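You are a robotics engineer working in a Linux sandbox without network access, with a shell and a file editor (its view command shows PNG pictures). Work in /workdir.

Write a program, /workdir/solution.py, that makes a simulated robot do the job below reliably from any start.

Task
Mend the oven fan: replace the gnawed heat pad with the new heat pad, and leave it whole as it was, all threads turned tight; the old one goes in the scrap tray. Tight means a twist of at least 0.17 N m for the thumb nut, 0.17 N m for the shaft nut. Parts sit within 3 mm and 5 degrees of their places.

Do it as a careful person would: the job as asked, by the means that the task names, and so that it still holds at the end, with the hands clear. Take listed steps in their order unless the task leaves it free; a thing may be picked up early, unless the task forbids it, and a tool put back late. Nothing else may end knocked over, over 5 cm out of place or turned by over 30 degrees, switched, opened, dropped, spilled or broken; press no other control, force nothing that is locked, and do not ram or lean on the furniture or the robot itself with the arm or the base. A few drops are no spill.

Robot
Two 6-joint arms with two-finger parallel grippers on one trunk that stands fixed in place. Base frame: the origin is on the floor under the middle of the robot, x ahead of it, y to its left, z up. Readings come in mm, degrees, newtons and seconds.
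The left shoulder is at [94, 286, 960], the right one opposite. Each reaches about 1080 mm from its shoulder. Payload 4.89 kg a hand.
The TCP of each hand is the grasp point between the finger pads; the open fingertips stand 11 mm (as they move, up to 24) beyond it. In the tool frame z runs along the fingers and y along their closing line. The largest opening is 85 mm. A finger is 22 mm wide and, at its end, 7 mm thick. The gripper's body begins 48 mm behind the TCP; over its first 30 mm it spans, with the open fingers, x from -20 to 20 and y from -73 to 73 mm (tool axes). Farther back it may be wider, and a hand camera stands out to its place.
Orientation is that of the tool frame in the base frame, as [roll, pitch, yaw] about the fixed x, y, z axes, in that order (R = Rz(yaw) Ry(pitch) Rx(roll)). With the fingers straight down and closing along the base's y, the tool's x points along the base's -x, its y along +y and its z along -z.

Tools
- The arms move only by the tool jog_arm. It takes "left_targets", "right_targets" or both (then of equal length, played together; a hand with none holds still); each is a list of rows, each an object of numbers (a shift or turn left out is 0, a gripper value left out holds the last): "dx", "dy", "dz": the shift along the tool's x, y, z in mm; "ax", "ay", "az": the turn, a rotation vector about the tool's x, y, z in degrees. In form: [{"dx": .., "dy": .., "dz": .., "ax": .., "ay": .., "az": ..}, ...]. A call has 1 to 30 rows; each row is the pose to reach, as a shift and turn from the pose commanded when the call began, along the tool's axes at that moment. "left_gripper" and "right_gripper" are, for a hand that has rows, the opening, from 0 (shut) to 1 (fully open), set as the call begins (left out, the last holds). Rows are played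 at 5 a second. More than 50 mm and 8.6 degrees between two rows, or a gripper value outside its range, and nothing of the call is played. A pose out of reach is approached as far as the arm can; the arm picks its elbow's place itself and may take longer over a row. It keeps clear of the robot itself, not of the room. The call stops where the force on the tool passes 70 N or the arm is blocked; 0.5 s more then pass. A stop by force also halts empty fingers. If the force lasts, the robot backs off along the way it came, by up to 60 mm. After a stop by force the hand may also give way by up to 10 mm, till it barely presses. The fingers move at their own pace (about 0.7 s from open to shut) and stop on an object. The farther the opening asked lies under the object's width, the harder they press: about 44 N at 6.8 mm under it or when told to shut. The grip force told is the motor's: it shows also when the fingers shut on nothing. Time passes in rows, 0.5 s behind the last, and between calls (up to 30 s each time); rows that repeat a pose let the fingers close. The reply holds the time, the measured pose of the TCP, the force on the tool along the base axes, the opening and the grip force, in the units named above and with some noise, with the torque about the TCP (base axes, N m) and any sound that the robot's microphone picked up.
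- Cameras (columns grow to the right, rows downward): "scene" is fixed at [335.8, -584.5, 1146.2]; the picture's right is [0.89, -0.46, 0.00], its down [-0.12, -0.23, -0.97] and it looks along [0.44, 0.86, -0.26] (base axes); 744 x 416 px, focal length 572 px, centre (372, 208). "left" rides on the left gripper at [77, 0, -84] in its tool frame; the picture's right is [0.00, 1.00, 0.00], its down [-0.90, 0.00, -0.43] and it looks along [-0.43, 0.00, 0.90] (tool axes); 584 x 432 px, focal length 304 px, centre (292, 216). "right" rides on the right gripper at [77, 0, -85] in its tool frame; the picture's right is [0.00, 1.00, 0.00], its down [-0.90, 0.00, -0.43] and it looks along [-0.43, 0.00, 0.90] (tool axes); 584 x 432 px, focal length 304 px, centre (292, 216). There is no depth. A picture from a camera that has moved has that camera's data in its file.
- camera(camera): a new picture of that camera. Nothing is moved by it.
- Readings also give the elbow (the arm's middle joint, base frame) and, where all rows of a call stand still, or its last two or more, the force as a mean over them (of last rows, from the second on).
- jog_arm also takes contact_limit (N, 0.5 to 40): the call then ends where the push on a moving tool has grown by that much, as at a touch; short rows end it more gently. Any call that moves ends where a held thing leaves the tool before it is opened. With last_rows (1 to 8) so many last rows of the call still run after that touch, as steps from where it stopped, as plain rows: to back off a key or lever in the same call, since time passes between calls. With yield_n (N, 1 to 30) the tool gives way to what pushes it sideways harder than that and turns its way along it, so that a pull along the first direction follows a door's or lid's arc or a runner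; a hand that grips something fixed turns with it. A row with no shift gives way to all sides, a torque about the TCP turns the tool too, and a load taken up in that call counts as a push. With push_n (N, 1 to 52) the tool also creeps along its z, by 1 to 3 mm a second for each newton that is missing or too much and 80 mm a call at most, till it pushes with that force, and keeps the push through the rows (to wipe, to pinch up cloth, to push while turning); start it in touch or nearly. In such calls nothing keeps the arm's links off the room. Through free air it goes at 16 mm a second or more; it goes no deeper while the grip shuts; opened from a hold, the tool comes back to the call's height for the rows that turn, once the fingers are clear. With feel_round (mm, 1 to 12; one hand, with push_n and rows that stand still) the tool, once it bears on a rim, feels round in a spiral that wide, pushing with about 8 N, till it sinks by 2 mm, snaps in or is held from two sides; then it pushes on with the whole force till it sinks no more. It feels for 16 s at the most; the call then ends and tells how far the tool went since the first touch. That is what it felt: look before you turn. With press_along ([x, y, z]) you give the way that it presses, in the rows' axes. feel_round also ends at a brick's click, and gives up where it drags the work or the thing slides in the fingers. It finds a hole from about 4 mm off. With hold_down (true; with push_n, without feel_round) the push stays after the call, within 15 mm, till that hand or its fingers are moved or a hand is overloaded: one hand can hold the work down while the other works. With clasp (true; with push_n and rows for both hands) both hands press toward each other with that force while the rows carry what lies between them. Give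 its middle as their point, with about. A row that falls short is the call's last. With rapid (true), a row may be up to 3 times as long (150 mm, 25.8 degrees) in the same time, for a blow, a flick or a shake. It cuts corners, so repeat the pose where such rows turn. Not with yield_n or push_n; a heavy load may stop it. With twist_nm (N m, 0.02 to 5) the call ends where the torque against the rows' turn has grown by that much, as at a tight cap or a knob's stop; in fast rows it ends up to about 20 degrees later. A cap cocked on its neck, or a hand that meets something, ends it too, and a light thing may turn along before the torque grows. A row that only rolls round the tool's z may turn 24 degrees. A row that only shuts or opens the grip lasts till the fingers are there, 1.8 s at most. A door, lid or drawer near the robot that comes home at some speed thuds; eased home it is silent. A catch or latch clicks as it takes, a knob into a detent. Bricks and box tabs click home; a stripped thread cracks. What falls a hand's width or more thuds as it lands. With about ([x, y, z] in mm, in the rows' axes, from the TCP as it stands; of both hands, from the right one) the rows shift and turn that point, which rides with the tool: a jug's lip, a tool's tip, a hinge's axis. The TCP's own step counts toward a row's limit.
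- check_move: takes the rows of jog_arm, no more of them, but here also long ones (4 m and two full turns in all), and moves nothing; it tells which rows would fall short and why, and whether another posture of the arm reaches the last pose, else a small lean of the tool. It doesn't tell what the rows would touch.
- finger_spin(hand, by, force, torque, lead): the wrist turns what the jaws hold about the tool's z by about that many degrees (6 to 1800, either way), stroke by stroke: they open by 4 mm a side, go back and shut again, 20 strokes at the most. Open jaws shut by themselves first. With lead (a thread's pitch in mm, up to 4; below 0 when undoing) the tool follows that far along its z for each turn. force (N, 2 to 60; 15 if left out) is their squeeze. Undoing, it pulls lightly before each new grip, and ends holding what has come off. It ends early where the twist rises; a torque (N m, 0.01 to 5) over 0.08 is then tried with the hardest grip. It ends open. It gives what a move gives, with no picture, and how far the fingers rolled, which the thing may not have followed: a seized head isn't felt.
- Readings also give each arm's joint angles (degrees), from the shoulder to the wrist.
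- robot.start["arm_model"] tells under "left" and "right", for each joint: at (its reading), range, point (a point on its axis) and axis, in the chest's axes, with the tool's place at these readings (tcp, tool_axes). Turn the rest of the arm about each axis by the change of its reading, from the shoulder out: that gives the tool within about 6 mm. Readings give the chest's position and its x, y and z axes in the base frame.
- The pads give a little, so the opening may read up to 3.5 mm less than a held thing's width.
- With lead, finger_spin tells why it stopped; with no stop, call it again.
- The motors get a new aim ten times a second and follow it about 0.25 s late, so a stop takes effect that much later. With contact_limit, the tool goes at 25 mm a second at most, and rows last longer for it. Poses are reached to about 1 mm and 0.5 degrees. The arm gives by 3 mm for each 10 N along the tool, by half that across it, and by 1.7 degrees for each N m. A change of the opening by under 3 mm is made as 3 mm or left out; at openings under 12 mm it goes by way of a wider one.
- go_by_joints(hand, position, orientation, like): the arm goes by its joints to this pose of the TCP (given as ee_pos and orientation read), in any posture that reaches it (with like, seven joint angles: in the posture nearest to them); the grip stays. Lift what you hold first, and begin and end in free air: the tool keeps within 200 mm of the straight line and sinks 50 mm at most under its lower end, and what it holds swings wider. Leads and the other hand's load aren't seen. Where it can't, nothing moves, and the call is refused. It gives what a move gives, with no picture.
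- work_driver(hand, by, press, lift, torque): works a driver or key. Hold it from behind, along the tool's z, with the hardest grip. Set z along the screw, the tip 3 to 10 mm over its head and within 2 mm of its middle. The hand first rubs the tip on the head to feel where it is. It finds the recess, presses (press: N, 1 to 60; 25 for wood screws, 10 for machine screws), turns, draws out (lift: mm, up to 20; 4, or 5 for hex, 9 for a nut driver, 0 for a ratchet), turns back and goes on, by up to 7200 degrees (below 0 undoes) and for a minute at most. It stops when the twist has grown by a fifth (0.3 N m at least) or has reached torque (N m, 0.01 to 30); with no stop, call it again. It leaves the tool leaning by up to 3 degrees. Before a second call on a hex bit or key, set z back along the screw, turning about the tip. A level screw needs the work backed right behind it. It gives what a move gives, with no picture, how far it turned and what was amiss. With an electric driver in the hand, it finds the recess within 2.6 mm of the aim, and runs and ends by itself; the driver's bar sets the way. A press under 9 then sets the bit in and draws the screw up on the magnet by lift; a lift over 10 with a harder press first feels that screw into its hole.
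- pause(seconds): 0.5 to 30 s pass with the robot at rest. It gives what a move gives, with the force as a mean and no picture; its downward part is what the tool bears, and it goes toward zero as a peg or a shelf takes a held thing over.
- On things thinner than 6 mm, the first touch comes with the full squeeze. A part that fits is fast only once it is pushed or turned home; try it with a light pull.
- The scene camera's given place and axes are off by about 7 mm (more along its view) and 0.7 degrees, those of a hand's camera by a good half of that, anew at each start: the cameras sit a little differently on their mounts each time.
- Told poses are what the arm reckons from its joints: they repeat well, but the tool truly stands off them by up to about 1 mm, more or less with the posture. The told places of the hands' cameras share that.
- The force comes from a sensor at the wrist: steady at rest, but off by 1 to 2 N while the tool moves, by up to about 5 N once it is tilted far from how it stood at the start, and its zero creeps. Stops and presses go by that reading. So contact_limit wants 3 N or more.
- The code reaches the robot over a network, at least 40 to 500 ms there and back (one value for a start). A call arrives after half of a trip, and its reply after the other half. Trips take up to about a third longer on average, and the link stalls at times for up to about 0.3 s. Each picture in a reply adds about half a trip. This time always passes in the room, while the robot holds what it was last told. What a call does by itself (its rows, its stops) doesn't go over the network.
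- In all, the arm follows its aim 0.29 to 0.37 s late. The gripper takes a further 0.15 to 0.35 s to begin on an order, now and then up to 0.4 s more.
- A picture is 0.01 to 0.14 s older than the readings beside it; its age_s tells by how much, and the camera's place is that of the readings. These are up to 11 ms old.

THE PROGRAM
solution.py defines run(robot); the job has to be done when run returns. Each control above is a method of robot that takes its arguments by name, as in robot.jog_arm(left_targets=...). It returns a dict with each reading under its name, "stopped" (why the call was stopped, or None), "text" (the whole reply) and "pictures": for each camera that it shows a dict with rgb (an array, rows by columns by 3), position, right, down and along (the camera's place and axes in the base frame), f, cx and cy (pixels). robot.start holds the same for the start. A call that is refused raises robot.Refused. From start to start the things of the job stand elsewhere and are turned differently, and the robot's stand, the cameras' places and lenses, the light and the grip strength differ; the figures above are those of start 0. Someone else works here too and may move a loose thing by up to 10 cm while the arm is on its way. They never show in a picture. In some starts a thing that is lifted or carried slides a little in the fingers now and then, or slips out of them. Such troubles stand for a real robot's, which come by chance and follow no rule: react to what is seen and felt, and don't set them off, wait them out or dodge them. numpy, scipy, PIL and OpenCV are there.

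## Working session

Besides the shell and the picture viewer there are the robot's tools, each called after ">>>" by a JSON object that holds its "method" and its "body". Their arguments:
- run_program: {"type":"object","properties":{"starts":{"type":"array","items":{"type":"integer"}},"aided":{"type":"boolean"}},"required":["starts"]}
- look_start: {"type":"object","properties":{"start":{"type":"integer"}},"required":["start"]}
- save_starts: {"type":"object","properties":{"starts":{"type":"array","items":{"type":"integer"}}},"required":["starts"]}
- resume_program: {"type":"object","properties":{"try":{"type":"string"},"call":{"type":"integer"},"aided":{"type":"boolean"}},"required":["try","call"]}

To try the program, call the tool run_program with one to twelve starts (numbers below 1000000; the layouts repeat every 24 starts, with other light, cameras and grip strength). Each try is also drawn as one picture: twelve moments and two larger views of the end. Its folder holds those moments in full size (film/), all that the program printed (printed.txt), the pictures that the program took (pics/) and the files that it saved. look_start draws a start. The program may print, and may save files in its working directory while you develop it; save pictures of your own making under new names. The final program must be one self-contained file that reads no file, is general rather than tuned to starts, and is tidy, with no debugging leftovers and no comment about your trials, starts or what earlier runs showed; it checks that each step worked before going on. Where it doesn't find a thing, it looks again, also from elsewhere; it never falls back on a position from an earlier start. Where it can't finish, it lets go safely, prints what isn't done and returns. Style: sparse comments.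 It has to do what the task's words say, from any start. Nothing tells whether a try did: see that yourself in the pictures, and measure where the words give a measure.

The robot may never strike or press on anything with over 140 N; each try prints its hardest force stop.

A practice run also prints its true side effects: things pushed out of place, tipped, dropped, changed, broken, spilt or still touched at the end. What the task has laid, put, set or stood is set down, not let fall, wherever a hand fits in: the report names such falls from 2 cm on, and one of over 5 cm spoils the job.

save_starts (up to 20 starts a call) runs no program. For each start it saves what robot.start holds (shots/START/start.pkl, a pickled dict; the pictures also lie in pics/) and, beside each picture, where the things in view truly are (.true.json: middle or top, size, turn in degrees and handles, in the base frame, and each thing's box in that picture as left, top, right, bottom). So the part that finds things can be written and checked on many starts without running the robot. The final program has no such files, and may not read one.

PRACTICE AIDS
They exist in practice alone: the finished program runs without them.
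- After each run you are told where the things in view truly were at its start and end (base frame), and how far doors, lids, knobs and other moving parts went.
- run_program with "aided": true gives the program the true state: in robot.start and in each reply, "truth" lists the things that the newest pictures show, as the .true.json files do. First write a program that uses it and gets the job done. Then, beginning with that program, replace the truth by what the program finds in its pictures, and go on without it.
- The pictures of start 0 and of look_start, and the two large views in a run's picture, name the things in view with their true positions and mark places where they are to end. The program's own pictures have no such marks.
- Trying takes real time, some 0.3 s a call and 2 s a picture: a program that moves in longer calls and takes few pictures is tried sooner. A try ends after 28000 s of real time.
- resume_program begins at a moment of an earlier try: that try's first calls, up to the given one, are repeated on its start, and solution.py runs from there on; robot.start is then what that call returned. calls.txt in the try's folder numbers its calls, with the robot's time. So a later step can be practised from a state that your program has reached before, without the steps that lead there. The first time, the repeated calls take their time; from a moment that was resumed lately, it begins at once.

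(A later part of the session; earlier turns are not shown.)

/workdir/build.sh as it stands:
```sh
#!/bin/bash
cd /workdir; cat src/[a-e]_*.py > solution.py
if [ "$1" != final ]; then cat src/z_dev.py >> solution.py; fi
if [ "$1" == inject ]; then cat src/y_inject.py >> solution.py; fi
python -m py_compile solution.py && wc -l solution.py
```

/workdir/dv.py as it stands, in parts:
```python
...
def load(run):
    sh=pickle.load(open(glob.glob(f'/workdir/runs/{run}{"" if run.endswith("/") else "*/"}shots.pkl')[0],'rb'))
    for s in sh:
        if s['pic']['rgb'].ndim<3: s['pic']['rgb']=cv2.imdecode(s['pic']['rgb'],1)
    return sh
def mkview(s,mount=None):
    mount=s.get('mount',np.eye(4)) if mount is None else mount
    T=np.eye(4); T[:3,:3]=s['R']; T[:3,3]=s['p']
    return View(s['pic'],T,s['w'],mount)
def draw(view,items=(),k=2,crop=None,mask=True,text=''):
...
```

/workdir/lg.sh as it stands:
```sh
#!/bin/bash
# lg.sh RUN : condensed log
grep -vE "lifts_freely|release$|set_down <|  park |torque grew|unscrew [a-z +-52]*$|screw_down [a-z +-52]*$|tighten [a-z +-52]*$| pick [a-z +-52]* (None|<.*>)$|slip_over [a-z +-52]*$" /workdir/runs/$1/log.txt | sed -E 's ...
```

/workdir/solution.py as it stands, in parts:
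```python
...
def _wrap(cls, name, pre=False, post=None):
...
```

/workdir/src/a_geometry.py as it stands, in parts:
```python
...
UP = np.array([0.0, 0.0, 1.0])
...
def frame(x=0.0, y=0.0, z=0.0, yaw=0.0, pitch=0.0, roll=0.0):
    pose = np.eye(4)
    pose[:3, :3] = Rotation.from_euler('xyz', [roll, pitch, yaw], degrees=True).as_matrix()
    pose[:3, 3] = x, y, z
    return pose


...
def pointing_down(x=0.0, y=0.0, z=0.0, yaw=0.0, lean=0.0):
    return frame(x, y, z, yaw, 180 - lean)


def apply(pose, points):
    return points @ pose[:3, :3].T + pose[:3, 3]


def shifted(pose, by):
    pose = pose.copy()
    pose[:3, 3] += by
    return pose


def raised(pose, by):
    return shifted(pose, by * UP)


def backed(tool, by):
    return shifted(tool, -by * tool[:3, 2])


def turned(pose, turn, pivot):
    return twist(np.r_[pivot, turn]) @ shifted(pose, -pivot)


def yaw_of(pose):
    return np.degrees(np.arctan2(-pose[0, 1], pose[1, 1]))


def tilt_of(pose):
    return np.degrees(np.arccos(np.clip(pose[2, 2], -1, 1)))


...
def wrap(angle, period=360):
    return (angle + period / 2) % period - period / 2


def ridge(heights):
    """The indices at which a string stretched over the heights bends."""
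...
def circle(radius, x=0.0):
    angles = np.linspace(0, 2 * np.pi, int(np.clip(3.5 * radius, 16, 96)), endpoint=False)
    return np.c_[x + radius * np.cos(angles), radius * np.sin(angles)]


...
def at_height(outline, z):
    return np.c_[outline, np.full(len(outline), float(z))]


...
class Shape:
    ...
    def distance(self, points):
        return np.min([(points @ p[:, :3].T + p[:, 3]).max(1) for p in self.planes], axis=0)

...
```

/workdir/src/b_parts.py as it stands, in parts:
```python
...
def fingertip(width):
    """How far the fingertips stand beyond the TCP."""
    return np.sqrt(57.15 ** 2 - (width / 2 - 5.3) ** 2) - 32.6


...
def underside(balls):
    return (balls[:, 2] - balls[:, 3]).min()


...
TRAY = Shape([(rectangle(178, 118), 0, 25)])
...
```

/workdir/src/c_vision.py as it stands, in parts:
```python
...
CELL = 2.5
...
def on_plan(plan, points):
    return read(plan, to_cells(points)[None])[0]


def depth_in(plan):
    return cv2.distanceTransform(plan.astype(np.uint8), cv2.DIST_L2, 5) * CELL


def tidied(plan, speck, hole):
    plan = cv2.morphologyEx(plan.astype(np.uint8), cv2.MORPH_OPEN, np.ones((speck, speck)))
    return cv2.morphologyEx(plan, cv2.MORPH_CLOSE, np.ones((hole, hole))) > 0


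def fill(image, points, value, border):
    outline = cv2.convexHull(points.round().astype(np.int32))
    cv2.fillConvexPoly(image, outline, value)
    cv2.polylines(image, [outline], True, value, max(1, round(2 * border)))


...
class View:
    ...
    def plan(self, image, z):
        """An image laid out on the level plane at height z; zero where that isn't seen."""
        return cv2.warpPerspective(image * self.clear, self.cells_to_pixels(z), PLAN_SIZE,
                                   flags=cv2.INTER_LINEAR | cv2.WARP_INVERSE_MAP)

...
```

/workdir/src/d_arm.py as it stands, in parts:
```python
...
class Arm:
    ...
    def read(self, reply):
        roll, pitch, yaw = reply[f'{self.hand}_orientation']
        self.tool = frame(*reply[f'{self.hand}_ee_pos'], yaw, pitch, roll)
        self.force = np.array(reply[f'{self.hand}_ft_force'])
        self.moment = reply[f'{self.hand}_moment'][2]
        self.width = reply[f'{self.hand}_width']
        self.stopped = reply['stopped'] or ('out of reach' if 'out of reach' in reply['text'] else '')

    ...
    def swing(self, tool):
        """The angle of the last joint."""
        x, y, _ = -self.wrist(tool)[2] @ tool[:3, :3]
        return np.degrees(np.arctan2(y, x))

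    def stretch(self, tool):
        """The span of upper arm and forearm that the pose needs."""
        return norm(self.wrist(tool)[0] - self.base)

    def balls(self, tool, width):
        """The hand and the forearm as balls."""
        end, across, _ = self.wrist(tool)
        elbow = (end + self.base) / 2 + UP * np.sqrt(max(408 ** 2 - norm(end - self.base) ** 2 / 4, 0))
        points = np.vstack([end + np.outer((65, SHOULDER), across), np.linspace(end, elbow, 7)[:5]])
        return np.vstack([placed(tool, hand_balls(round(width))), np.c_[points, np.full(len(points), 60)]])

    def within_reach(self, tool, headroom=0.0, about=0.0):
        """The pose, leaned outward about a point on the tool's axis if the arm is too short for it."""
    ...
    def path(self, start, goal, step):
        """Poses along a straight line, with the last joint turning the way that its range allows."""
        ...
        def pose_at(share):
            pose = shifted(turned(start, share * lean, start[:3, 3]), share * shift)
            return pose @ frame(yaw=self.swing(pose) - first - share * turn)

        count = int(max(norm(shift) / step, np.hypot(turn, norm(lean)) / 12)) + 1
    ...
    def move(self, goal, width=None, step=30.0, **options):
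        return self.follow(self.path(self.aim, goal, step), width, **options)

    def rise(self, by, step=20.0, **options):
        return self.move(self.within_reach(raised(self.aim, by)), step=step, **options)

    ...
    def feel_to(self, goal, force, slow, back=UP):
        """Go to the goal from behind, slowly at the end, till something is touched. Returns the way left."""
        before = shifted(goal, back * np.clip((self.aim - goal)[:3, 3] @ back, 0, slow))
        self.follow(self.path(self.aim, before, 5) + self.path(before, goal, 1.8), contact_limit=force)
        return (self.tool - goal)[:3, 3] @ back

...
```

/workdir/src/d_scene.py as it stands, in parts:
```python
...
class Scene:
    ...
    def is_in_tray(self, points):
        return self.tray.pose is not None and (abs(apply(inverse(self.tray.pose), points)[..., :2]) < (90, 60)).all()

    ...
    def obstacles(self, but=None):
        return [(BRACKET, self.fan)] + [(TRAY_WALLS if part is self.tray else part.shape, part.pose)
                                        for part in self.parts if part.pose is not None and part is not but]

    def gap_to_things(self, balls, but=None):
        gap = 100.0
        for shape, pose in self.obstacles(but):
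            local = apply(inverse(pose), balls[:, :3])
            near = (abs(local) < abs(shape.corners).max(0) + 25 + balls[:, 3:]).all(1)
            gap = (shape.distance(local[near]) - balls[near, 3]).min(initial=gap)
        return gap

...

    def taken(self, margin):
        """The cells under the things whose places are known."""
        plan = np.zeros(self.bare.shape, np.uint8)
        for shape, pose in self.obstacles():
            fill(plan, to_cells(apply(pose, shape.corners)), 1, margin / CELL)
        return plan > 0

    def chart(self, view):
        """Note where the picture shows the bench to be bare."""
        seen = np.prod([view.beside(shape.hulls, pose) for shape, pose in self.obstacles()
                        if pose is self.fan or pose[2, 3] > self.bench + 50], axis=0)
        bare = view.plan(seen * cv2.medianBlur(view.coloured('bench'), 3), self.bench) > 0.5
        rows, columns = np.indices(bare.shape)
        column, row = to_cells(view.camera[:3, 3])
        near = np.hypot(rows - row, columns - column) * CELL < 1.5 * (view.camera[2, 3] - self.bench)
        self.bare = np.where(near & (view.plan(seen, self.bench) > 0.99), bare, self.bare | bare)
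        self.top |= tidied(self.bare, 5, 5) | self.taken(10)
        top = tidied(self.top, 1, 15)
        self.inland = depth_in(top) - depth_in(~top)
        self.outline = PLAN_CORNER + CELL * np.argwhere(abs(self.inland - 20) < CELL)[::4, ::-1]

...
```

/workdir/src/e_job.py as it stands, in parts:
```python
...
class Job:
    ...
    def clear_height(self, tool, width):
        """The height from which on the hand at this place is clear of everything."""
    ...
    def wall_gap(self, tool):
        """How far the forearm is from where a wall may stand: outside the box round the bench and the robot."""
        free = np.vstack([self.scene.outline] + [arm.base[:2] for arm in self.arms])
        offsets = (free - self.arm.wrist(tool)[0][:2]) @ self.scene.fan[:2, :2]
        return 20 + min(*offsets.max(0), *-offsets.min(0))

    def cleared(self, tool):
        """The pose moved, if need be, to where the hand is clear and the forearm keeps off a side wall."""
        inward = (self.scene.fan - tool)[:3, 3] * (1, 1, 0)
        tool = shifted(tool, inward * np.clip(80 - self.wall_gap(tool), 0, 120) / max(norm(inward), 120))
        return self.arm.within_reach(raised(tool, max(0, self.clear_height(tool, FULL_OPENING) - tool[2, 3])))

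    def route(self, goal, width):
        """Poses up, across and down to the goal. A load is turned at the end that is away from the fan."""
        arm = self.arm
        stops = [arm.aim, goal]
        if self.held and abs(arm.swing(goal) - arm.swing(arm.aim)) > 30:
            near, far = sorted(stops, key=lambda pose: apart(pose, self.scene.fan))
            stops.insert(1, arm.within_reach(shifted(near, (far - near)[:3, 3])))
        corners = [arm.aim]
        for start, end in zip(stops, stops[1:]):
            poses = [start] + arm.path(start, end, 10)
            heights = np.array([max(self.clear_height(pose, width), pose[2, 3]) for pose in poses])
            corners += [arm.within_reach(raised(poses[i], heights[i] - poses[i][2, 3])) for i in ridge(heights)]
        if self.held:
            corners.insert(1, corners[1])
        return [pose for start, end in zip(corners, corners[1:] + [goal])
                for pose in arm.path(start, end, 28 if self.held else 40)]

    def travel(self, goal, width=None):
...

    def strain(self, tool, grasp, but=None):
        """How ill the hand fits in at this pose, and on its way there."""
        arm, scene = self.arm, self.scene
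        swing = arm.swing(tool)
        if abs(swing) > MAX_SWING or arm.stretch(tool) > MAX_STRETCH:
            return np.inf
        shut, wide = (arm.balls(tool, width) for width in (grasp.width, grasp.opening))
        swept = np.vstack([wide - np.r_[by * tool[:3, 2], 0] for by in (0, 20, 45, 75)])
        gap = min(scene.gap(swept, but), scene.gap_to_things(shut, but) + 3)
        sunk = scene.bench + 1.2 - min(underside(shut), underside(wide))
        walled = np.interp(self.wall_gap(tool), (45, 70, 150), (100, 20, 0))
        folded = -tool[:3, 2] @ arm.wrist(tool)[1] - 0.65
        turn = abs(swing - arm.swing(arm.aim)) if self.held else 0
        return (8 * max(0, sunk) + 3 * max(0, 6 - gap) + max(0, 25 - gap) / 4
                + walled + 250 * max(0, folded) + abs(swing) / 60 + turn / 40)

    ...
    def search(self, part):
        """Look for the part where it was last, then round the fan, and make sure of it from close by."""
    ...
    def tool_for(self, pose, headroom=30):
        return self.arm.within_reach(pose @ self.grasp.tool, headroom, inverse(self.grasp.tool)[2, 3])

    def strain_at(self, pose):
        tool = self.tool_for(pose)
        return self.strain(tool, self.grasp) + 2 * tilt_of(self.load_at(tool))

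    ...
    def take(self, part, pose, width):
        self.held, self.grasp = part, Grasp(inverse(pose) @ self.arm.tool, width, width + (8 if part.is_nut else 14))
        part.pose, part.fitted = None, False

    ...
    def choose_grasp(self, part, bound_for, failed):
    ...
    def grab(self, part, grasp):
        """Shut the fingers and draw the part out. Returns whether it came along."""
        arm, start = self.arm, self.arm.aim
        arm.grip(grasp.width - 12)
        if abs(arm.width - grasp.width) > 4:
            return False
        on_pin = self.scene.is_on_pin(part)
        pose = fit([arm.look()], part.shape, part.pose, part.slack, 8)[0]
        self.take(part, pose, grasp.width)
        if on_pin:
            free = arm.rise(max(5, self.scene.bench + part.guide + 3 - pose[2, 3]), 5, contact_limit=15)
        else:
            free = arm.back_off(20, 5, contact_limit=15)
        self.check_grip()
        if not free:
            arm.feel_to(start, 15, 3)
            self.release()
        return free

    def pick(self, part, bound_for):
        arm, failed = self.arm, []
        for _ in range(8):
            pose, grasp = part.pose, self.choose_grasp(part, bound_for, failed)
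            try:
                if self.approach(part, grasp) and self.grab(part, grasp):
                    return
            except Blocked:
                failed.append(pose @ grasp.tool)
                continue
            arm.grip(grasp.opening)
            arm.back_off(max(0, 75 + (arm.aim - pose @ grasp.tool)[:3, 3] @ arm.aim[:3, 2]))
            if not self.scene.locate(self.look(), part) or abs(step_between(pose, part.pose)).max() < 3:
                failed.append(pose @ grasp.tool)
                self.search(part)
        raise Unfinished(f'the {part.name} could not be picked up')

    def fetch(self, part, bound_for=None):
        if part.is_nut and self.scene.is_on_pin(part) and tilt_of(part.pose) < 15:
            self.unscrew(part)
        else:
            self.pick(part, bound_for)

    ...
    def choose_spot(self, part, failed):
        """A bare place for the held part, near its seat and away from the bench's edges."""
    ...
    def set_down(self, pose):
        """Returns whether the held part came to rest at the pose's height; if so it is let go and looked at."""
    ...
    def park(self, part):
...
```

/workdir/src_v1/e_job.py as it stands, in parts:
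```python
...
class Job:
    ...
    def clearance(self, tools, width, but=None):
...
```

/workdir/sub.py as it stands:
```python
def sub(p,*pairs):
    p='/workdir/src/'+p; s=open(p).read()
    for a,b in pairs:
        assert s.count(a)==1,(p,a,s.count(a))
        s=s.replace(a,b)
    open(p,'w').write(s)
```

```bash
cd /workdir && ls runs/ | tail -20; ./lg.sh 028_start29 200 | tail -70; cat t17.py; cat dv.py | head -60
```

```text
025_start59
025_start60
025_start61
025_start62
025_start63
026_start62
027_start51
027_start62
027_start64
027_start65
027_start66
027_start67
028_start24
028_start25
028_start26
028_start28
028_start29
028_start30
028_start31
028_start32
 510.9 #230 scrap RAISED Slipped('the gnawed pad slipped out of the fingers')
 510.9 #230 search gnawed pad
 527.9 #237 identify (view46 view47 view48) gnawed pad <801.6 272.5 898 y91.6 t0> -> True <743 267.6 751.5 y139 t24.9> 0.90 T[744, 269, 757] y-41 t155
 545.9 #245 identify (view49 view50 view51 view52) gnawed pad <743 267.6 751.5 y139 t24.9> -> True <743.3 267.7 751.2 y139.1 t24.6> 0.96 T[744, 269, 757] y-41 t155
 545.9 #245 scrap gnawed pad
 545.9 #245 choose_grasp gnawed pad None () -> <53.4 -0 28.3 y180 t150> w54/74 
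 558.3 #247 locate view53 gnawed pad -> True <742.8 268.5 751.2 y139 t24.6> 1.16 T[744, 269, 757] y-41 t155
 561.6 #249 locate view54 gnawed pad -> True <742.7 268.5 751.2 y138.9 t24.6> 1.13 T[744, 269, 757] y-41 t155
 564.5 #251 locate view55 gnawed pad -> True <742.7 268.5 751.2 y138.9 t24.6> 1.08 T[744, 269, 757] y-41 t155
 566.2 #253 take gnawed pad <743.3 269.2 751.2 y138.4 t24.6> 54 -> None [ 32.47 0.88 -51.24 46.99 0.48 173.36] w54.1 T[745, 269, 757] y-41 t156
 567.8 #254 choose_spot gnawed pad () -> <728.7 662.3 740.1 y-162 t0> 
 567.8 #254 carry 112 high 30 rows, swing -53 -14
 567.8 #254 carry 112 high 30 rows, swing -53 -14
 572.5 #255 >> the left forearm leant on something, up to 43 N | stopped in row 16 (left hand): the arm was blocked (forearm on something outside); the commanded pos [684.7, 549.2, 844.7] [1.3, 0.3, 2
 574.4 #256 >> the left forearm leant on something, up to 46 N [696.6, 435.8, 875.7] [1.8, 1.2, 2] [0.09, 0.26, -0.2] 54.1
 574.4 #256 set_down RAISED Blocked('the arm was stopped on its way (stopped in row 16 (left hand): the arm was blocked (forearm on something outside); the commanded pose is now the measured one)')
 574.4 #256 choose_spot gnawed pad (<677.9 644.3 767.9 y18.5 t149.7>) -> <803.7 662.3 740.1 y-160.4 t0> 
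 574.4 #256 carry 111 high 24 rows, swing -64 -9
 574.4 #256 carry 111 high 24 rows, swing -64 -9
 579 #257 >> the left forearm leant on something, up to 62 N | stopped in row 10 (left hand): the arm was blocked (forearm on something outside); the commanded pos [725.1, 530.2, 855.1] [1.5, 1.4, 2.5
 580.9 #258 set_down RAISED Blocked('the arm was stopped on its way (stopped in row 10 (left hand): the arm was blocked (forearm on something outside); the commanded pose is now the measured one)')
 580.9 #258 choose_spot gnawed pad (<677.9 644.3 767.9 y18.5 t149.7> <753.4 642.9 767.9 y20 t149.7>) -> <938.7 647.3 740.1 y-99.8 t0> 
 580.9 #258 carry 111 high 34 rows, swing -65 65
 580.9 #258 carry 111 high 34 rows, swing -65 65
 585.2 #259 >> the left forearm leant on something, up to 56 N | stopped in row 11 (left hand): the arm was blocked; the commanded pose is now the measured one [832.4, 530.9, 857.8] [1.5, 0.4, 1.8] [0
 587.1 #260 set_down RAISED Blocked('the arm was stopped on its way (stopped in row 11 (left hand): the arm was blocked; the commanded pose is now the measured one)')
 587.1 #260 choose_spot gnawed pad (<677.9 644.3 767.9 y18.5 t149.7> <753.4 642.9 767.9 y20 t149.7> <931 594 767.9 y80.7 t149.7>) -> <878.7 692.3 740.1 y-130.1 t0> 
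 587.1 #260 carry 111 high 27 rows, swing -65 25
 587.1 #260 carry 111 high 27 rows, swing -65 25
 590.9 #261 >> the left forearm leant on something, up to 40 N | stopped in row 8 (left hand): the arm was blocked; the commanded pose is now the measured one [773.2, 535.6, 863.9] [1.5, 1.3, 1.9] [0.
 592.8 #262 >> the left forearm leant on something, up to 44 N [728.2, 466.2, 890.9] [2, 1.1, 2.1] [0.12, 0.28, -0.19] 54.1
 592.8 #262 set_down RAISED Blocked('the arm was stopped on its way (stopped in row 8 (left hand): the arm was blocked; the commanded pose is now the measured one)')
 592.8 #262 choose_spot gnawed pad (<677.9 644.3 767.9 y18.5 t149.7> <753.4 642.9 767.9 y20 t149.7> <931 594 767.9 y80.7 t149.7> <845.1 650.2 767.9 y50.3 t149.7>) -> <758.7 662.3 740.1 y-40 t0> 
 592.8 #262 carry 111 high 37 rows, swing -65 126
 592.8 #262 carry 111 high 37 rows, swing -65 126
 596.7 #263 >> the left forearm leant on something, up to 44 N | stopped in row 8 (left hand): the arm was blocked; the commanded pose is now the measured one [760.7, 537.6, 861.9] [1.6, 1.2, 1.9] [0.
 598.6 #264 >> the left forearm leant on something, up to 4 N [727.3, 466.2, 891.2] [2, 1.2, 1.8] [0.09, 0.28, -0.21] 54.1
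 598.6 #264 set_down RAISED Blocked('the arm was stopped on its way (stopped in row 8 (left hand): the arm was blocked; the commanded pose is now the measured one)')
 598.6 #264 scrap RAISED Unfinished('the gnawed pad could not be put down')
 598.6 #264 withdraw
 598.6 #264 choose_spot gnawed pad () -> <728.7 662.3 740.1 y-159.9 t0> 
 598.6 #264 carry 111 high 22 rows, swing -65 -12
 598.6 #264 carry 111 high 22 rows, swing -65 -12
 601.5 #265 >> the left forearm leant on something, up to 38 N | stopped in row 8 (left hand): the arm was blocked (forearm on something outside); the commanded pose [705.6, 544.8, 861.4] [1.7, 0.6, 1
 603.4 #266 set_down RAISED Blocked('the arm was stopped on its way (stopped in row 8 (left hand): the arm was blocked (forearm on something outside); the commanded pose is now the measured one)')
 603.4 #266 choose_spot gnawed pad (<678.6 642.5 767.9 y20.5 t149.7>) -> <803.7 662.3 740.1 y-160.1 t0> 
 603.4 #266 carry 111 high 22 rows, swing -65 -8
 603.4 #266 carry 111 high 22 rows, swing -65 -8
 606.8 #267 >> the left forearm leant on something, up to 54 N | stopped in row 7 (left hand): the arm was blocked (forearm on something outside); the commanded pose [738.6, 540, 863.5] [1.2, 0.7, 2.5
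 608.7 #268 >> the left forearm leant on something, up to 7 N [727.1, 466.6, 891.4] [1.9, 1, 1.7] [0.12, 0.26, -0.19] 54.1
 608.7 #268 set_down RAISED Blocked('the arm was stopped on its way (stopped in row 7 (left hand): the arm was blocked (forearm on something outside); the commanded pose is now the measured one)')
 608.7 #268 choose_spot gnawed pad (<678.6 642.5 767.9 y20.5 t149.7> <753.5 642.7 767.9 y20.3 t149.7>) -> <938.7 647.3 740.1 y-100.3 t0> 
 608.7 #268 carry 111 high 33 rows, swing -65 64
 608.7 #268 carry 111 high 33 rows, swing -65 64
 612.7 #269 >> the left forearm leant on something, up to 53 N | stopped in row 10 (left hand): the arm was blocked; the commanded pose is now the measured one [828.2, 528.8, 855.4] [1.2, 0.7, 2.5] [0
 614.6 #270 set_down RAISED Blocked('the arm was stopped on its way (stopped in row 10 (left hand): the arm was blocked; the commanded pose is now the measured one)')
 614.6 #270 choose_spot gnawed pad (<678.6 642.5 767.9 y20.5 t149.7> <753.5 642.7 767.9 y20.3 t149.7> <930.5 594 767.9 y80.2 t149.7>) -> <878.7 692.3 740.1 y-129.9 t0> 
 614.6 #270 carry 112 high 28 rows, swing -65 26
 614.6 #270 carry 112 high 28 rows, swing -65 26
 618.6 #271 >> the left forearm leant on something, up to 39 N | stopped in row 9 (left hand): the arm was blocked; the commanded pose is now the measured one [773.1, 535.1, 863.3] [1.8, 1.1, 1.9] [0.
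 620.5 #272 >> the left forearm leant on something, up to 64 N [727.5, 466.3, 891.5] [2.1, 0.9, 1.8] [0.12, 0.28, -0.23] 54.1
 620.5 #272 set_down RAISED Blocked('the arm was stopped on its way (stopped in row 9 (left hand): the arm was blocked; the commanded pose is now the measured one)')
 620.5 #272 choose_spot gnawed pad (<678.6 642.5 767.9 y20.5 t149.7> <753.5 642.7 767.9 y20.3 t149.7> <930.5 594 767.9 y80.2 t149.7> <845.3 650 767.9 y50.6 t149.7>) -> <758.7 662.3 740.1 y-39.7 t0> 
 620.5 #272 carry 112 high 37 rows, swing -65 127
 620.5 #272 carry 112 high 37 rows, swing -65 127
 624.5 #273 >> the left forearm leant on something, up to 58 N | stopped in row 8 (left hand): the arm was blocked (forearm on something outside); the commanded pose [760.3, 538, 862.4] [1.6, 0.5, 1.7
 626.4 #274 >> the left forearm leant on something, up to 5 N [727.7, 465.9, 891.5] [2, 1.4, 2.1] [0.09, 0.28, -0.21] 54.1
 626.4 #274 set_down RAISED Blocked('the arm was stopped on its way (stopped in row 8 (left hand): the arm was blocked (forearm on something outside); the commanded pose is now the measured one)')
 626.4 #274 withdraw RAISED Unfinished('the gnawed pad could not be put down')
 626.4 #274 cpu 74
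# dry run of parking in a recorded survey
from t9 import *
exec(open('src/e_job.py').read())
def f(x): return f"<{x[0,3]:.0f} {x[1,3]:.0f} {x[2,3]:.0f} y{yaw_of(x):.0f} t{tilt_of(x):.0f}>"
ims=[]
for run,hand in [a.split(':') for a in sys.argv[1:]]:
    class R: start=pickle.load(open('/workdir/shots/3/start.pkl','rb'))
    job=Job(R); arm=job.arm=job.arms[int(hand)]
    sh=load(run+'/'); i=[k for k,s in enumerate(sh) if s['poses'][-1] is not None][0]
    sc=job.scene; sc.fan=sh[i]['fan']
    for p,q in zip(sc.parts,sh[i]['poses']): p.pose=q
    for k in range(i-11,i): sc.chart(mkview(sh[k],sh[i]['mount']))
    for part in sc.parts[:5]:
        if part.is_nut:
            tool=job.turning_pose(part,6,job.stroke_ends(part)[1]); w=24
            print(part.name,'lean',round(lean_of(tool),1),'leeway',job.wall_gap(tool))
        else:
            g=job.choose_grasp(part,None,[]); tool=part.pose@g.tool; w=g.width
            print(part.name,'grasp',f(g.tool),f'strain {job.strain(tool,g,part):.1f}')
        arm.aim=arm.tool=tool; job.take(part,part.pose,w); arm.aim=arm.tool=raised(tool,30)
        spot=job.choose_spot(part,[]); t=spot@job.grasp.tool
        print('    spot',f(spot),f'strain {job.strain(t,job.grasp):.1f} leeway {job.wall_gap(t):.0f} inland',on_plan(sc.inland,spot[None,:3,3]))
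        part.pose=spot; job.held=None
    im=np.dstack([sc.bare*120+sc.top*100]*3).astype(np.uint8); im[sc.taken(0)]=(0,0,255)
    ims.append(np.ascontiguousarray(im.transpose(1,0,2)[::-1,::-1]))
cv2.imwrite('m.png',np.vstack(ims))
import pickle,glob,sys,time
import numpy as np,cv2
np.set_printoptions(suppress=True,precision=2,linewidth=220)
import os
exec(''.join(open(f).read() for f in sorted(glob.glob('/workdir/src/[a-e]_*.py'))))
M0=twist(np.array([-2.81,-2.5,-1.88,-.04,-.15,-.05]))
def load(run):
    sh=pickle.load(open(glob.glob(f'/workdir/runs/{run}{"" if run.endswith("/") else "*/"}shots.pkl')[0],'rb'))
    for s in sh:
        if s['pic']['rgb'].ndim<3: s['pic']['rgb']=cv2.imdecode(s['pic']['rgb'],1)
    return sh
def mkview(s,mount=None):
    mount=s.get('mount',np.eye(4)) if mount is None else mount
    T=np.eye(4); T[:3,:3]=s['R']; T[:3,3]=s['p']
    return View(s['pic'],T,s['w'],mount)
def draw(view,items=(),k=2,crop=None,mask=True,text=''):
    im=cv2.resize(view.image[:,:,::-1],None,fx=k,fy=k,interpolation=cv2.INTER_CUBIC)
    im=np.ascontiguousarray(np.clip((np.clip(im,0,255)/255)**0.7*255,0,255).astype('uint8'))
    if mask:
        cs,_=cv2.findContours(cv2.resize((view.clear<0.5).astype('uint8'),None,fx=k,fy=k,interpolation=cv2.INTER_NEAREST),cv2.RETR_LIST,cv2.CHAIN_APPROX_NONE); cv2.drawContours(im,cs,-1,(255,128,0),1)
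    allp=[]
    for shape,pose in items:
        pts,_=shape.edges(apply(inverse(pose),view.camera[:3,3]))
        uv=(view.project(apply(pose,pts))+0.5)*k-0.5; allp.append(uv)
        for u in uv: cv2.circle(im,tuple(int(round(np.clip(x,-9999,9999)*16)) for x in u),14,(0,0,255),-1,cv2.LINE_AA,4)
    if crop:
        c=(np.vstack(allp).min(0)+np.vstack(allp).max(0))/2 if allp else np.array(im.shape[1::-1])/2
        im=cv2.getRectSubPix(im,crop,tuple(map(float,np.round(c)+0.5*(1-np.array(crop)%2))))
    cv2.putText(im,text,(5,16),0,0.5,(0,255,255),1)
    return im
def sheet(ims,cols,name='/workdir/m.png'):
    ims=list(ims)
    while len(ims)%cols: ims.append(ims[0]*0)
    cv2.imwrite(name,np.vstack([np.hstack(ims[i:i+cols]) for i in range(0,len(ims),cols)]))
```

```bash
cd /workdir && cat runs/02[0-8]_*/log.txt | grep -E " take " | sed -E 's/.* take ([a-z ]+)[-+0-9]* <.*> ([0-9.]+) -> None \[.*\] w([0-9.]+).*/\1,\2,\3/' | python -c "
import sys,collections
d=collections.defaultdict(list)
for l in sys.stdin:
    try: n,a,b=l.strip().split(',')
    except: continue
    d[n,a].append(round(float(b)-float(a),1))
for k,v in sorted(d.items()): v=sorted(v); print(k,len(v),v[:4],v[-6:])
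"; ./lg.sh 028_start30 220 | grep -n -E "INJECT|RAISED" | head -20; python -c "
import pickle;s=pickle.load(open('/workdir/shots/3/start.pkl','rb'));print(s['arm_model']['left']['range'])"
```

```text
('clamp plate', '56') 56 [-0.1, -0.1, -0.1, -0.1] [0.1, 0.1, 0.1, 0.1, 0.1, 0.2]
('gnawed pad', '54') 30 [-0.1, -0.1, -0.1, -0.1] [0.1, 0.1, 0.1, 0.1, 0.1, 3.1]
('impeller', '26') 51 [-1.3, -1.3, -1.3, -1.3] [-1.1, -1.1, -1.1, -1.0, -1.0, -1.0]
('impeller', '27') 11 [-1.2, -1.2, -1.0, -0.9] [-0.3, -0.3, -0.2, -0.2, -0.2, -0.1]
('new pad', '54') 22 [-0.1, -0.1, -0.1, 0.0] [0.1, 0.1, 0.1, 0.1, 0.1, 0.1]
('shaft nut', '24') 59 [0.3, 0.5, 0.5, 0.7] [0.9, 0.9, 0.9, 1.0, 1.0, 1.0]
('thumb nut', '24') 109 [-0.9, -0.9, -0.9, -0.9] [1.0, 1.0, 1.0, 1.0, 1.0, 1.1]
29: 311.6 #136 INJECT thumb nut <757.1 403.7 777.5 y150.8 t0>
30: 315.9 #139 set_down RAISED Slipped('the thumb nut slipped out of the fingers')
31: 315.9 #139 remove RAISED Slipped('the thumb nut slipped out of the fingers')
40: 459.9 #194 INJECT thumb nut <757.1 164.7 843.3 y143.3 t0>
42: 464.7 #197 set_down RAISED Slipped('the thumb nut slipped out of the fingers')
43: 464.7 #197 remove RAISED Slipped('the thumb nut slipped out of the fingers')
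56: 526 #222 INJECT clamp plate <774.3 267 896 y90 t0>
57: 530.6 #225 set_down RAISED Slipped('the clamp plate slipped out of the fingers')
58: 530.6 #225 remove RAISED Slipped('the clamp plate slipped out of the fingers')
71: 590.4 #249 INJECT gnawed pad <818.2 209.5 894.4 y88.4 t0.1>
72: 594.9 #252 lay_in_tray RAISED Slipped('the gnawed pad slipped out of the fingers')
73: 594.9 #252 scrap RAISED Slipped('the gnawed pad slipped out of the fingers')
122: 898.6 #375 search RAISED Unfinished('the scrap tray is not to be seen')
123: 898.6 #375 scrap RAISED Unfinished('the scrap tray is not to be seen')
[[-170.0, 170.0], [-95.0, 112.0], [0.0, 0.0], [2.0, 164.0], [-66.0, 273.0], [-170.0, 170.0], [-175.0, 175.0]]
```

```bash
cd /workdir && ./lg.sh 028_start30 220 | sed -n 71,100p; cat t12.py | head -40; cat t9.py | head
```

```text
 590.4 #249 INJECT gnawed pad <818.2 209.5 894.4 y88.4 t0.1>
 594.9 #252 lay_in_tray RAISED Slipped('the gnawed pad slipped out of the fingers')
 594.9 #252 scrap RAISED Slipped('the gnawed pad slipped out of the fingers')
 594.9 #252 search gnawed pad
 607.1 #258 identify (view56 view57 view58) gnawed pad <819.7 152.7 884.2 y85.4 t0> -> True <814.3 76.7 740.6 y88.5 t0> 1.07 T[815, 76, 746] y-91 t0
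 625.6 #266 identify (view59 view60 view61 view62) gnawed pad <814.3 76.7 740.6 y88.5 t0> -> True <814.2 76.5 740.6 y88.5 t0> 1.05 T[815, 76, 746] y-91 t0
 625.6 #266 scrap gnawed pad
 625.6 #266 choose_grasp gnawed pad None () -> <-0 -0 23.3 y180 t180> w54/74 
 635.5 #268 locate view63 gnawed pad -> True <814.2 76.3 740.6 y88.5 t0> 1.11 T[815, 76, 746] y-91 t0
 639.8 #270 locate view64 gnawed pad -> True <814.4 76.4 740.6 y88.5 t0> 1.08 T[815, 76, 746] y-91 t0
 644.9 #274 locate view65 gnawed pad -> True <814.2 76.5 740.6 y88.5 t0> 1.10 T[815, 76, 746] y-91 t0
 644.9 #274 search gnawed pad
 658.6 #280 identify (view66 view67 view68) gnawed pad <814.2 76.5 740.6 y88.5 t0> -> True <814.2 76.5 740.6 y88.6 t0> 1.07 T[815, 76, 746] y-91 t0
 676.9 #288 identify (view69 view70 view71 view72) gnawed pad <814.2 76.5 740.6 y88.6 t0> -> True <814.2 76.5 740.6 y88.5 t0> 1.07 T[815, 76, 746] y-91 t0
 676.9 #288 choose_grasp gnawed pad None (<814.2 76.5 763.9 y-91.5 t180>) -> <-0 0 23.3 y0 t180> w54/74 
 692.9 #291 locate view73 gnawed pad -> True <814.3 76.2 740.6 y88.5 t0> 1.07 T[815, 76, 746] y-91 t0
 697.2 #293 locate view74 gnawed pad -> True <814.3 76.1 740.6 y88.5 t0> 1.06 T[815, 76, 746] y-91 t0
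 702.4 #297 locate view75 gnawed pad -> True <814.3 76.2 740.6 y88.5 t0> 1.08 T[815, 76, 746] y-91 t0
 702.4 #297 search gnawed pad
 721.5 #304 identify (view76 view77 view78) gnawed pad <814.3 76.2 740.6 y88.5 t0> -> True <814.3 76.5 740.6 y88.6 t0> 1.06 T[815, 76, 746] y-91 t0
 739.7 #312 identify (view79 view80 view81 view82) gnawed pad <814.3 76.5 740.6 y88.6 t0> -> True <814.2 76.4 740.6 y88.5 t0> 1.06 T[815, 76, 746] y-91 t0
 739.7 #312 choose_grasp gnawed pad None (<814.2 76.5 763.9 y-91.5 t180> <814.2 76.5 763.9 y88.5 t180>) -> <-44 0 23.3 y180 t180> w54/74 
 750.5 #314 locate view83 gnawed pad -> True <814.3 76.6 740.6 y88.5 t0> 1.07 T[815, 76, 746] y-91 t0
 754.7 #316 locate view84 gnawed pad -> True <814 76.7 740.6 y88.5 t0> 1.08 T[815, 76, 746] y-91 t0
 758.5 #318 locate view85 gnawed pad -> True <814 76.7 740.6 y88.5 t0> 1.04 T[815, 76, 746] y-91 t0
 765.4 #320 take gnawed pad <811.2 77.2 740.6 y88.6 t0> 54 -> None [ -44.21 -2.45 -24.34 -0.31 0.16 -179.61] w57.1 T[812, 77, 747] y-91 t0
 767.5 #321 lay_in_tray gnawed pad
 767.5 #321 carry 104 high 6 rows, swing -73 -81
 767.5 #321 carry 104 high 6 rows, swing -73 -81
 769.7 #323 locate view87 scrap tray -> False <911.3 85.2 740.6 y83 t0> 0.00 T[911, 103, 856] y-97 t0
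# offline dry run of the planners
from t9 import *
exec(open('src/e_job.py').read())
class R:
    start=pickle.load(open(glob.glob('/workdir/shots/*/start.pkl')[0],'rb'))
def f(x): return f"<{x[0,3]:.1f} {x[1,3]:.1f} {x[2,3]:.1f} y{yaw_of(x):.0f} t{tilt_of(x):.0f}>"
job=Job(R); arm=job.arm
print(arm.swing(arm.tool),R.start['left_joint angles'],job.arms[1].swing(job.arms[1].tool),R.start['right_joint angles'],len(hand_balls(40)))
for run,idx in (('020_start12',43),('020_start12',52),('020_start18',13),('020_start18',34),('020_start19',28),('020_start19',43),('020_start19',64),('020_start15',13),('020_start16',13),('020_start12',13),('020_start12',22)):
    sh=load(run+'/')
    for name,off,i,at in cases(run):
        if i!=idx: continue
        sc=job.scene=scene_at(sh,i,5); job.held=None
        part=[p for p in sc.parts if p.name==name and (off is None or p.offset==float(off))][0]
        sc.identify([mkview(sh[i+k]) for k in (0,2,4)],part,at)
        t0=time.time(); n=len(part.grasps); t1=time.time(); g=job.choose_grasp(part,None,[]); t2=time.time(); tool=part.pose@g.tool
        print(run,i,name,f(part.pose),n,'grasp',f(g.tool),g.width,g.opening,'tool',f(tool),f'strain {job.strain(tool,g,part):.1f} swing {arm.swing(tool):.0f}',f'{t1-t0:.1f} {t2-t1:.1f}s')
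        arm.aim=arm.tool=tool; job.take(part,part.pose,g.width); arm.aim=arm.tool=backed(tool,20)
        t0=time.time(); spot=job.choose_spot(part,[]); t1=time.time(); r=job.route(job.tool_for(raised(spot,38),0),g.width)
        print('     spot',f(spot),'tool',f(spot@g.tool),f'strain {job.strain(spot@g.tool,job.grasp):.1f} swing {arm.swing(spot@g.tool):.0f}',len(r),round(max(p[2,3] for p in r)),f'{t1-t0:.1f} {time.time()-t1:.1f}s')
# offline test of the finder on the drop experiments
import sys,re,json
exec(open('/workdir/dv.py').read().replace('[a-e]_*','[a-d]_*'))
_acc=Scene.accept
def _a2(self,part,found,least):
    self.found=found; return _acc(self,part,found,least)
Scene.accept=_a2
NAMES={'new pad':'new heat pad','gnawed pad':'gnawed heat pad','impeller':'fan impeller'}
def cases(run):
    for l in open(f'/workdir/runs/{run}/log.txt'):
```

```bash
cd /workdir && cp -r src src_bak_ctx5 && python - <<'EOF'
from sub import sub
sub('d_arm.py',
('''    def stretch(self, tool):
''','''    def swung(self, tool, swing):
        return tool @ frame(yaw=self.swing(tool) - swing)

    def slid(self, tool, by):
        """The pose shifted, with the last joint at rest."""
        return self.swung(shifted(tool, by), self.swing(tool))

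    def stretch(self, tool):
'''),
('''            pose = shifted(turned(start, share * lean, start[:3, 3]), share * shift)
            return pose @ frame(yaw=self.swing(pose) - first - share * turn)
''','''            return self.swung(shifted(turned(start, share * lean, start[:3, 3]), share * shift), first + share * turn)
'''))
sub('e_job.py',
('''    def cleared(self, tool):
        """The pose moved, if need be, to where the hand is clear and the forearm keeps off a side wall."""
        inward = (self.scene.fan - tool)[:3, 3] * (1, 1, 0)
        tool = shifted(tool, inward * np.clip(80 - self.wall_gap(tool), 0, 120) / max(norm(inward), 120))
        return''','''    def off_wall(self, tool, gap, most):
        """The pose moved toward the fan till the forearm keeps that gap."""
        inward = (self.scene.fan - tool)[:3, 3] * (1, 1, 0)
        for by in range(0, most + 1, 5):
            moved = self.arm.slid(tool, inward * by / max(norm(inward), most))
            if self.wall_gap(moved) >= gap:
                break
        return moved

    def cleared(self, tool):
        """The pose moved, if need be, to where the hand and the forearm are clear."""
        tool = self.off_wall(tool, 80, 120)
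        return'''),
('''            stops.insert(1, arm.within_reach(shifted(near, (far - near)[:3, 3])))
        corners = [arm.aim]
        for start, end in zip(stops, stops[1:]):
            poses = [start] + arm.path(start, end, 10)
            heights = np.array([max(self.clear_height(pose, width), pose[2, 3]) for pose in poses])
            corners += [arm.within_reach(raised(poses[i], heights[i] - poses[i][2, 3])) for i in ridge(heights)]
''','''            stops.insert(1, arm.within_reach(arm.slid(near, (far - near)[:3, 3])))
        corners, gap = [arm.aim], min(65, self.wall_gap(arm.aim), self.wall_gap(goal)) - 1
        for start, end in zip(stops, stops[1:]):
            straight = [start] + arm.path(start, end, 10)
            poses = [self.off_wall(pose, gap, 250) for pose in straight]
            heights = np.array([max(self.clear_height(pose, width), pose[2, 3]) for pose in poses])
            tops, bends = ridge(heights), ridge(np.array(list(map(apart, straight, poses))))
            corners += [arm.within_reach(raised(poses[i], np.interp(i, tops, heights[tops]) - poses[i][2, 3]))
                        for i in sorted({*tops, *bends})]
'''),
('''    def strain(self, tool, grasp, but=None):
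        """How ill the hand fits in at this pose, and on its way there."""
''','''    def clearance(self, tool, grasp, but=None):
        """The room round the hand at this pose and on its way there. No finger may reach over the tray's wall."""
        scene = self.scene
        shut, wide = (self.arm.balls(tool, width) for width in (grasp.width, grasp.opening))
        swept = np.vstack([wide - np.r_[by * tool[:3, 2], 0] for by in (0, 20, 45, 75)])
        gap = min(scene.gap(swept, but), scene.gap_to_things(shut, but) + 3)
        if not scene.is_in_tray(tool[:3, 3]):
            gap = min(gap, TRAY.distance(apply(inverse(scene.tray.pose), wide[:, :3])).min())
        return gap

    def strain(self, tool, grasp, but=None):
        """How ill the hand fits in at this pose."""
'''),
('''        shut, wide = (arm.balls(tool, width) for width in (grasp.width, grasp.opening))
        swept = np.vstack([wide - np.r_[by * tool[:3, 2], 0] for by in (0, 20, 45, 75)])
        gap = min(scene.gap(swept, but), scene.gap_to_things(shut, but) + 3)
        sunk = scene.bench + 1.2 - min(underside(shut), underside(wide))
''','''        gap = self.clearance(tool, grasp, but)
        sunk = scene.bench + 1.2 - min(underside(arm.balls(tool, width)) for width in (grasp.width, grasp.opening))
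'''),
('''        if abs(arm.width - grasp.width) > 4:
            return False
        on_pin''','''        if not -4 < arm.width - grasp.width < 2.2:
            return False
        on_pin'''),
('''    def pick(self, part, bound_for):
        arm, failed = self.arm, []
        for _ in range(8):
            pose, grasp = part.pose, self.choose_grasp(part, bound_for, failed)
            try:
''','''    def drag_clear(self, part):
        """Press on a slab that lies too close to something, and slide it to where it has more room."""
        arm, scene = self.arm, self.scene
        room = depth_in(tidied(scene.top, 1, 15) & ~scene.taken(0, part))
        outline = apply(part.pose, part.shape.rim)
        way = max(at_height(circle(10), 0), key=lambda way: sum(on_plan(room, outline + k * way).min() for k in (1, 4)))
        top = apply(part.pose, part.shape.middle)
        tool = arm.within_reach(pointing_down(*top + UP * fingertip(0), yaw_of(part.pose) + 90), 40)
        tool = arm.swung(tool, wrap(arm.swing(tool), 180))
        self.travel(raised(tool, 40), 0)
        arm.feel_to(raised(tool, -3), 4, 20)
        arm.move(shifted(arm.aim, 4 * way), step=3, push_n=7)
        arm.rise(40)
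        self.search(part)

    def pick(self, part, bound_for):
        arm, failed = self.arm, []
        for attempt in range(8):
            pose, grasp = part.pose, self.choose_grasp(part, bound_for, failed)
            try:
                flat = part.is_slab and apply(pose, part.shape.corners)[:, 2].max() < self.scene.bench + 22
                if flat and attempt < 4 and self.clearance(pose @ grasp.tool, grasp, part) < 0:
                    self.drag_clear(part)
                    continue
'''))
sub('d_scene.py',
('''    def taken(self, margin):''','''    def taken(self, margin, but=None):'''),
('''        for shape, pose in self.obstacles():
            fill(plan''','''        for shape, pose in self.obstacles(but):
            fill(plan'''))
EOF
cat > t19.py <<'EOF'
# dry run: routes near the wall, grasps beside the tray
from t9 import *
exec(open('src/e_job.py').read())
def f(x): return f"<{x[0,3]:.0f} {x[1,3]:.0f} {x[2,3]:.0f} y{yaw_of(x):.0f} t{tilt_of(x):.0f}>"
def setup(run,i,hand=0):
    class R: start=pickle.load(open('/workdir/shots/3/start.pkl','rb'))
    job=Job(R); job.arm=job.arms[hand]
    sh=load(run+'/'); sc=job.scene; sc.fan=sh[i]['fan']
    for k in range(3,i+1):
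        if sh[k]['fan'] is None or sh[k]['poses'][0] is None and sh[k]['poses'][1] is None: 
            for p,q in zip(sc.parts,sh[14]['poses']): p.pose=q
        else:
            for p,q in zip(sc.parts,sh[k]['poses']): p.pose=q
        sc.chart(mkview(sh[k],sh[i]['mount']))
    return job,sh
if __name__=='__main__':
    job,sh=setup('028_start29',55); sc=job.scene; arm=job.arm; part=sc.old_pad
    g=job.choose_grasp(part,None,[]); tool=part.pose@g.tool; print(f(tool),job.clearance(tool,g,part))
    arm.aim=arm.tool=tool; job.take(part,part.pose,g.width); arm.aim=arm.tool=backed(tool,20)
    failed=[]
    for k in range(3):
        spot=job.choose_spot(part,failed); failed.append(spot@job.grasp.tool); t0=time.time(); r=job.route(job.tool_for(raised(spot,38),0),g.width)
        print(f(spot),len(r),round(time.time()-t0,1),'gaps',[round(job.wall_gap(p)) for p in r],'swings',[round(arm.swing(p)) for p in r])
    job,sh=setup('028_start30',63); sc=job.scene; arm=job.arm; part=sc.old_pad
    g=job.choose_grasp(part,None,[]); tool=part.pose@g.tool; print(f(tool),g.opening,job.clearance(tool,g,part),job.strain(tool,g,part))
    room = depth_in(tidied(sc.top, 1, 15) & ~sc.taken(0, part)); outline = apply(part.pose, part.shape.rim)
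    print([(way.round(),[on_plan(room, outline + k * way).min().round() for k in (1,4)]) for way in at_height(circle(10), 0)[::3]])
EOF
python t19.py
```

```text
<710 312 777 y-41 t142> 3.675084809124769
<729 662 740 y-161 t0> 25 0.4 gaps [247, 247, 247, 247, 232, 217, 202, 187, 170, 152, 135, 118, 100, 83, 65, 65, 64, 65, 65, 67, 88, 108, 129, 149, 149] swings [-53, -53, -53, -53, -53, -53, -53, -53, -53, -53, -53, -53, -53, -53, -53, -53, -49, -44, -40, -36, -30, -25, -19, -14, -14]
<819 662 740 y-161 t0> 27 0.4 gaps [247, 247, 247, 247, 233, 220, 206, 192, 181, 169, 154, 139, 125, 110, 95, 80, 65, 65, 68, 67, 68, 82, 96, 110, 123, 136, 136] swings [-53, -53, -53, -53, -53, -53, -53, -53, -53, -53, -53, -53, -53, -53, -53, -53, -53, -53, -47, -42, -37, -31, -26, -20, -15, -9, -9]
<954 662 740 y-131 t0> 32 0.4 gaps [247, 247, 247, 247, 235, 223, 211, 199, 193, 177, 162, 146, 131, 115, 99, 83, 67, 67, 75, 83, 92, 101, 110, 119, 129, 138, 148, 157, 167, 175, 184, 184] swings [-53, -53, -53, -53, -53, -53, -53, -53, -53, -53, -53, -53, -53, -53, -53, -53, -53, -53, -47, -40, -34, -28, -22, -16, -10, -3, 3, 9, 15, 21, 27, 27]
<815 120 764 y88 t180> 63 -4.920616524584602 41.918961243576796
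[(array([10.,  0.,  0.]), [np.float32(0.0), np.float32(0.0)]), (array([9., 5., 0.]), [np.float32(0.0), np.float32(0.0)]), (array([5., 9., 0.]), [np.float32(0.0), np.float32(0.0)]), (array([-0., 10.,  0.]), [np.float32(0.0), np.float32(0.0)]), (array([-6.,  8.,  0.]), [np.float32(0.0), np.float32(0.0)]), (array([-9.,  4.,  0.]), [np.float32(0.0), np.float32(0.0)]), (array([-10.,  -1.,   0.]), [np.float32(0.0), np.float32(0.0)]), (array([-8., -6.,  0.]), [np.float32(0.0), np.float32(0.0)]), (array([-4., -9.,  0.]), [np.float32(0.0), np.float32(0.0)]), (array([  1., -10.,   0.]), [np.float32(1.0), np.float32(0.0)]), (array([ 6., -8.,  0.]), [np.float32(0.0), np.float32(0.0)]), (array([ 9., -4.,  0.]), [np.float32(0.0), np.float32(0.0)])]
```

```bash
cd /workdir && cat > t20.py <<'EOF'
from t19 import *
job,sh=setup('028_start30',63); sc=job.scene; part=sc.old_pad
im=np.dstack([sc.bare*120+sc.top*100]*3).astype(np.uint8); im[sc.taken(0,part)]=(0,0,255); im[sc.taken(0)&~sc.taken(0,part)]=(0,255,0)
im=np.ascontiguousarray(im.transpose(1,0,2)[::-1,::-1])
v=draw(mkview(sh[57]),[],1,mask=False)
out=np.zeros((432,640+584,3),np.uint8); out[:380,:640]=im; out[:,640:]=v
cv2.imwrite('m.png',out)
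EOF
python t20.py
```

```text
(no output)
```

View /workdir/m.png

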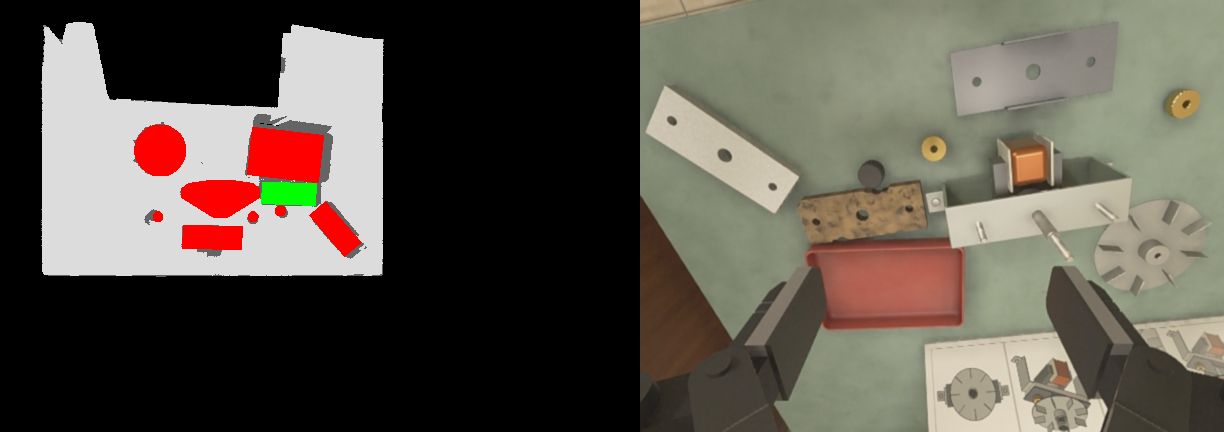

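```bash
cd /workdir && python - <<'EOF'
from sub import sub
sub('c_vision.py',
('''def depth_in(plan):
    return cv2.distanceTransform(plan.astype(np.uint8), cv2.DIST_L2, 5) * CELL
''','''def depth_in(plan):
    """The distance to the border of the marked cells; negative outside them."""
    inside, outside = (cv2.distanceTransform(cells.astype(np.uint8), cv2.DIST_L2, 5) for cells in (plan, ~plan))
    return (inside - outside) * CELL
'''))
sub('d_scene.py',
('''        top = tidied(self.top, 1, 15)
        self.inland = depth_in(top) - depth_in(~top)
''','''        self.inland = depth_in(tidied(self.top, 1, 15))
'''))
sub('e_job.py',
('''        room = depth_in(tidied(scene.top, 1, 15) & ~scene.taken(0, part))
        outline = apply(part.pose, part.shape.rim)
        way = max(at_height(circle(10), 0), key=lambda way: sum(on_plan(room, outline + k * way).min() for k in (1, 4)))
''','''        room = np.minimum(depth_in((scene.inland > 0) & ~scene.taken(0, part)), 20)
        outline = apply(part.pose, part.shape.rim)
        way = max(at_height(circle(36), 0),
                  key=lambda way: sum(on_plan(room, outline + share * way).sum() for share in (0.3, 0.6, 1)))
'''),
('shifted(arm.aim, 4 * way)','shifted(arm.aim, way)'))
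EOF
cat > t20.py <<'EOF'
from t19 import *
job,sh=setup('028_start30',63); scene=job.scene; part=scene.old_pad
room = np.minimum(depth_in((scene.inland > 0) & ~scene.taken(0, part)), 20)
outline = apply(part.pose, part.shape.rim)
for way in at_height(circle(36), 0)[::6]: print(way.round(), sum(on_plan(room, outline + share * way).sum() for share in (0.3, 0.6, 1)))
EOF
python t20.py
cat > src/x_drag.py <<'EOF'

# ---- experiment: lay the new pad against the tray, then pick it up ----
def _steps(self):
    scene, arm = self.scene, self.arm
    def beside():
        arm = self.arm; part = scene.new_pad
        self.fetch(part)
        tray = scene.tray.pose
        spots = [tray @ frame(0, s * (59 + 27 + 32), 0, yaw) for s in (-1, 1) for yaw in (0, 180)]
        spot = min(spots, key=lambda p: self.strain_at(p) - on_plan(scene.inland, p[None, :3, 3])[0] / 5)
        self.set_down(spot)
        way = (tray - part.pose)[:3, 3] * (1, 1, 0); way *= 29 / norm(way)
        top = apply(part.pose, part.shape.middle)
        tool = arm.within_reach(pointing_down(*top + UP * fingertip(0), yaw_of(part.pose) + 90), 40)
        tool = arm.swung(tool, wrap(arm.swing(tool), 180))
        self.travel(raised(tool, 40), 0)
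        arm.feel_to(raised(tool, -3), 4, 20)
        arm.move(shifted(arm.aim, way), step=3, push_n=7)
        arm.rise(40)
        self.search(part)
        self.fetch(part)
        self.park(part)
    return [('survey', self.survey), ('beside', beside)]
Job.steps = _steps
_wrap(Job, 'drag_clear', True)
EOF
./build.sh && cat src/x_drag.py >> solution.py
```

```text
[36.  0.  0.] 426.685
[33. 14.  0.] 384.9171
[25. 25.  0.] 607.1607
[14. 33.  0.] 1009.9357
[ 0. 36.  0.] 1376.9132
[-14.  33.   0.] 1541.8867
[-25.  25.   0.] 1625.1302
[-33.  14.   0.] 1799.9166
[-36.   0.   0.] 1902.6084
[-33. -14.   0.] 1834.4661
[-25. -25.   0.] 1674.2716
[-14. -33.   0.] 1721.1006
[ -0. -36.   0.] 1661.5527
[ 14. -33.   0.] 1457.7122
[ 25. -25.   0.] 1144.2976
[ 33. -14.   0.] 740.5909
1793 solution.py
```

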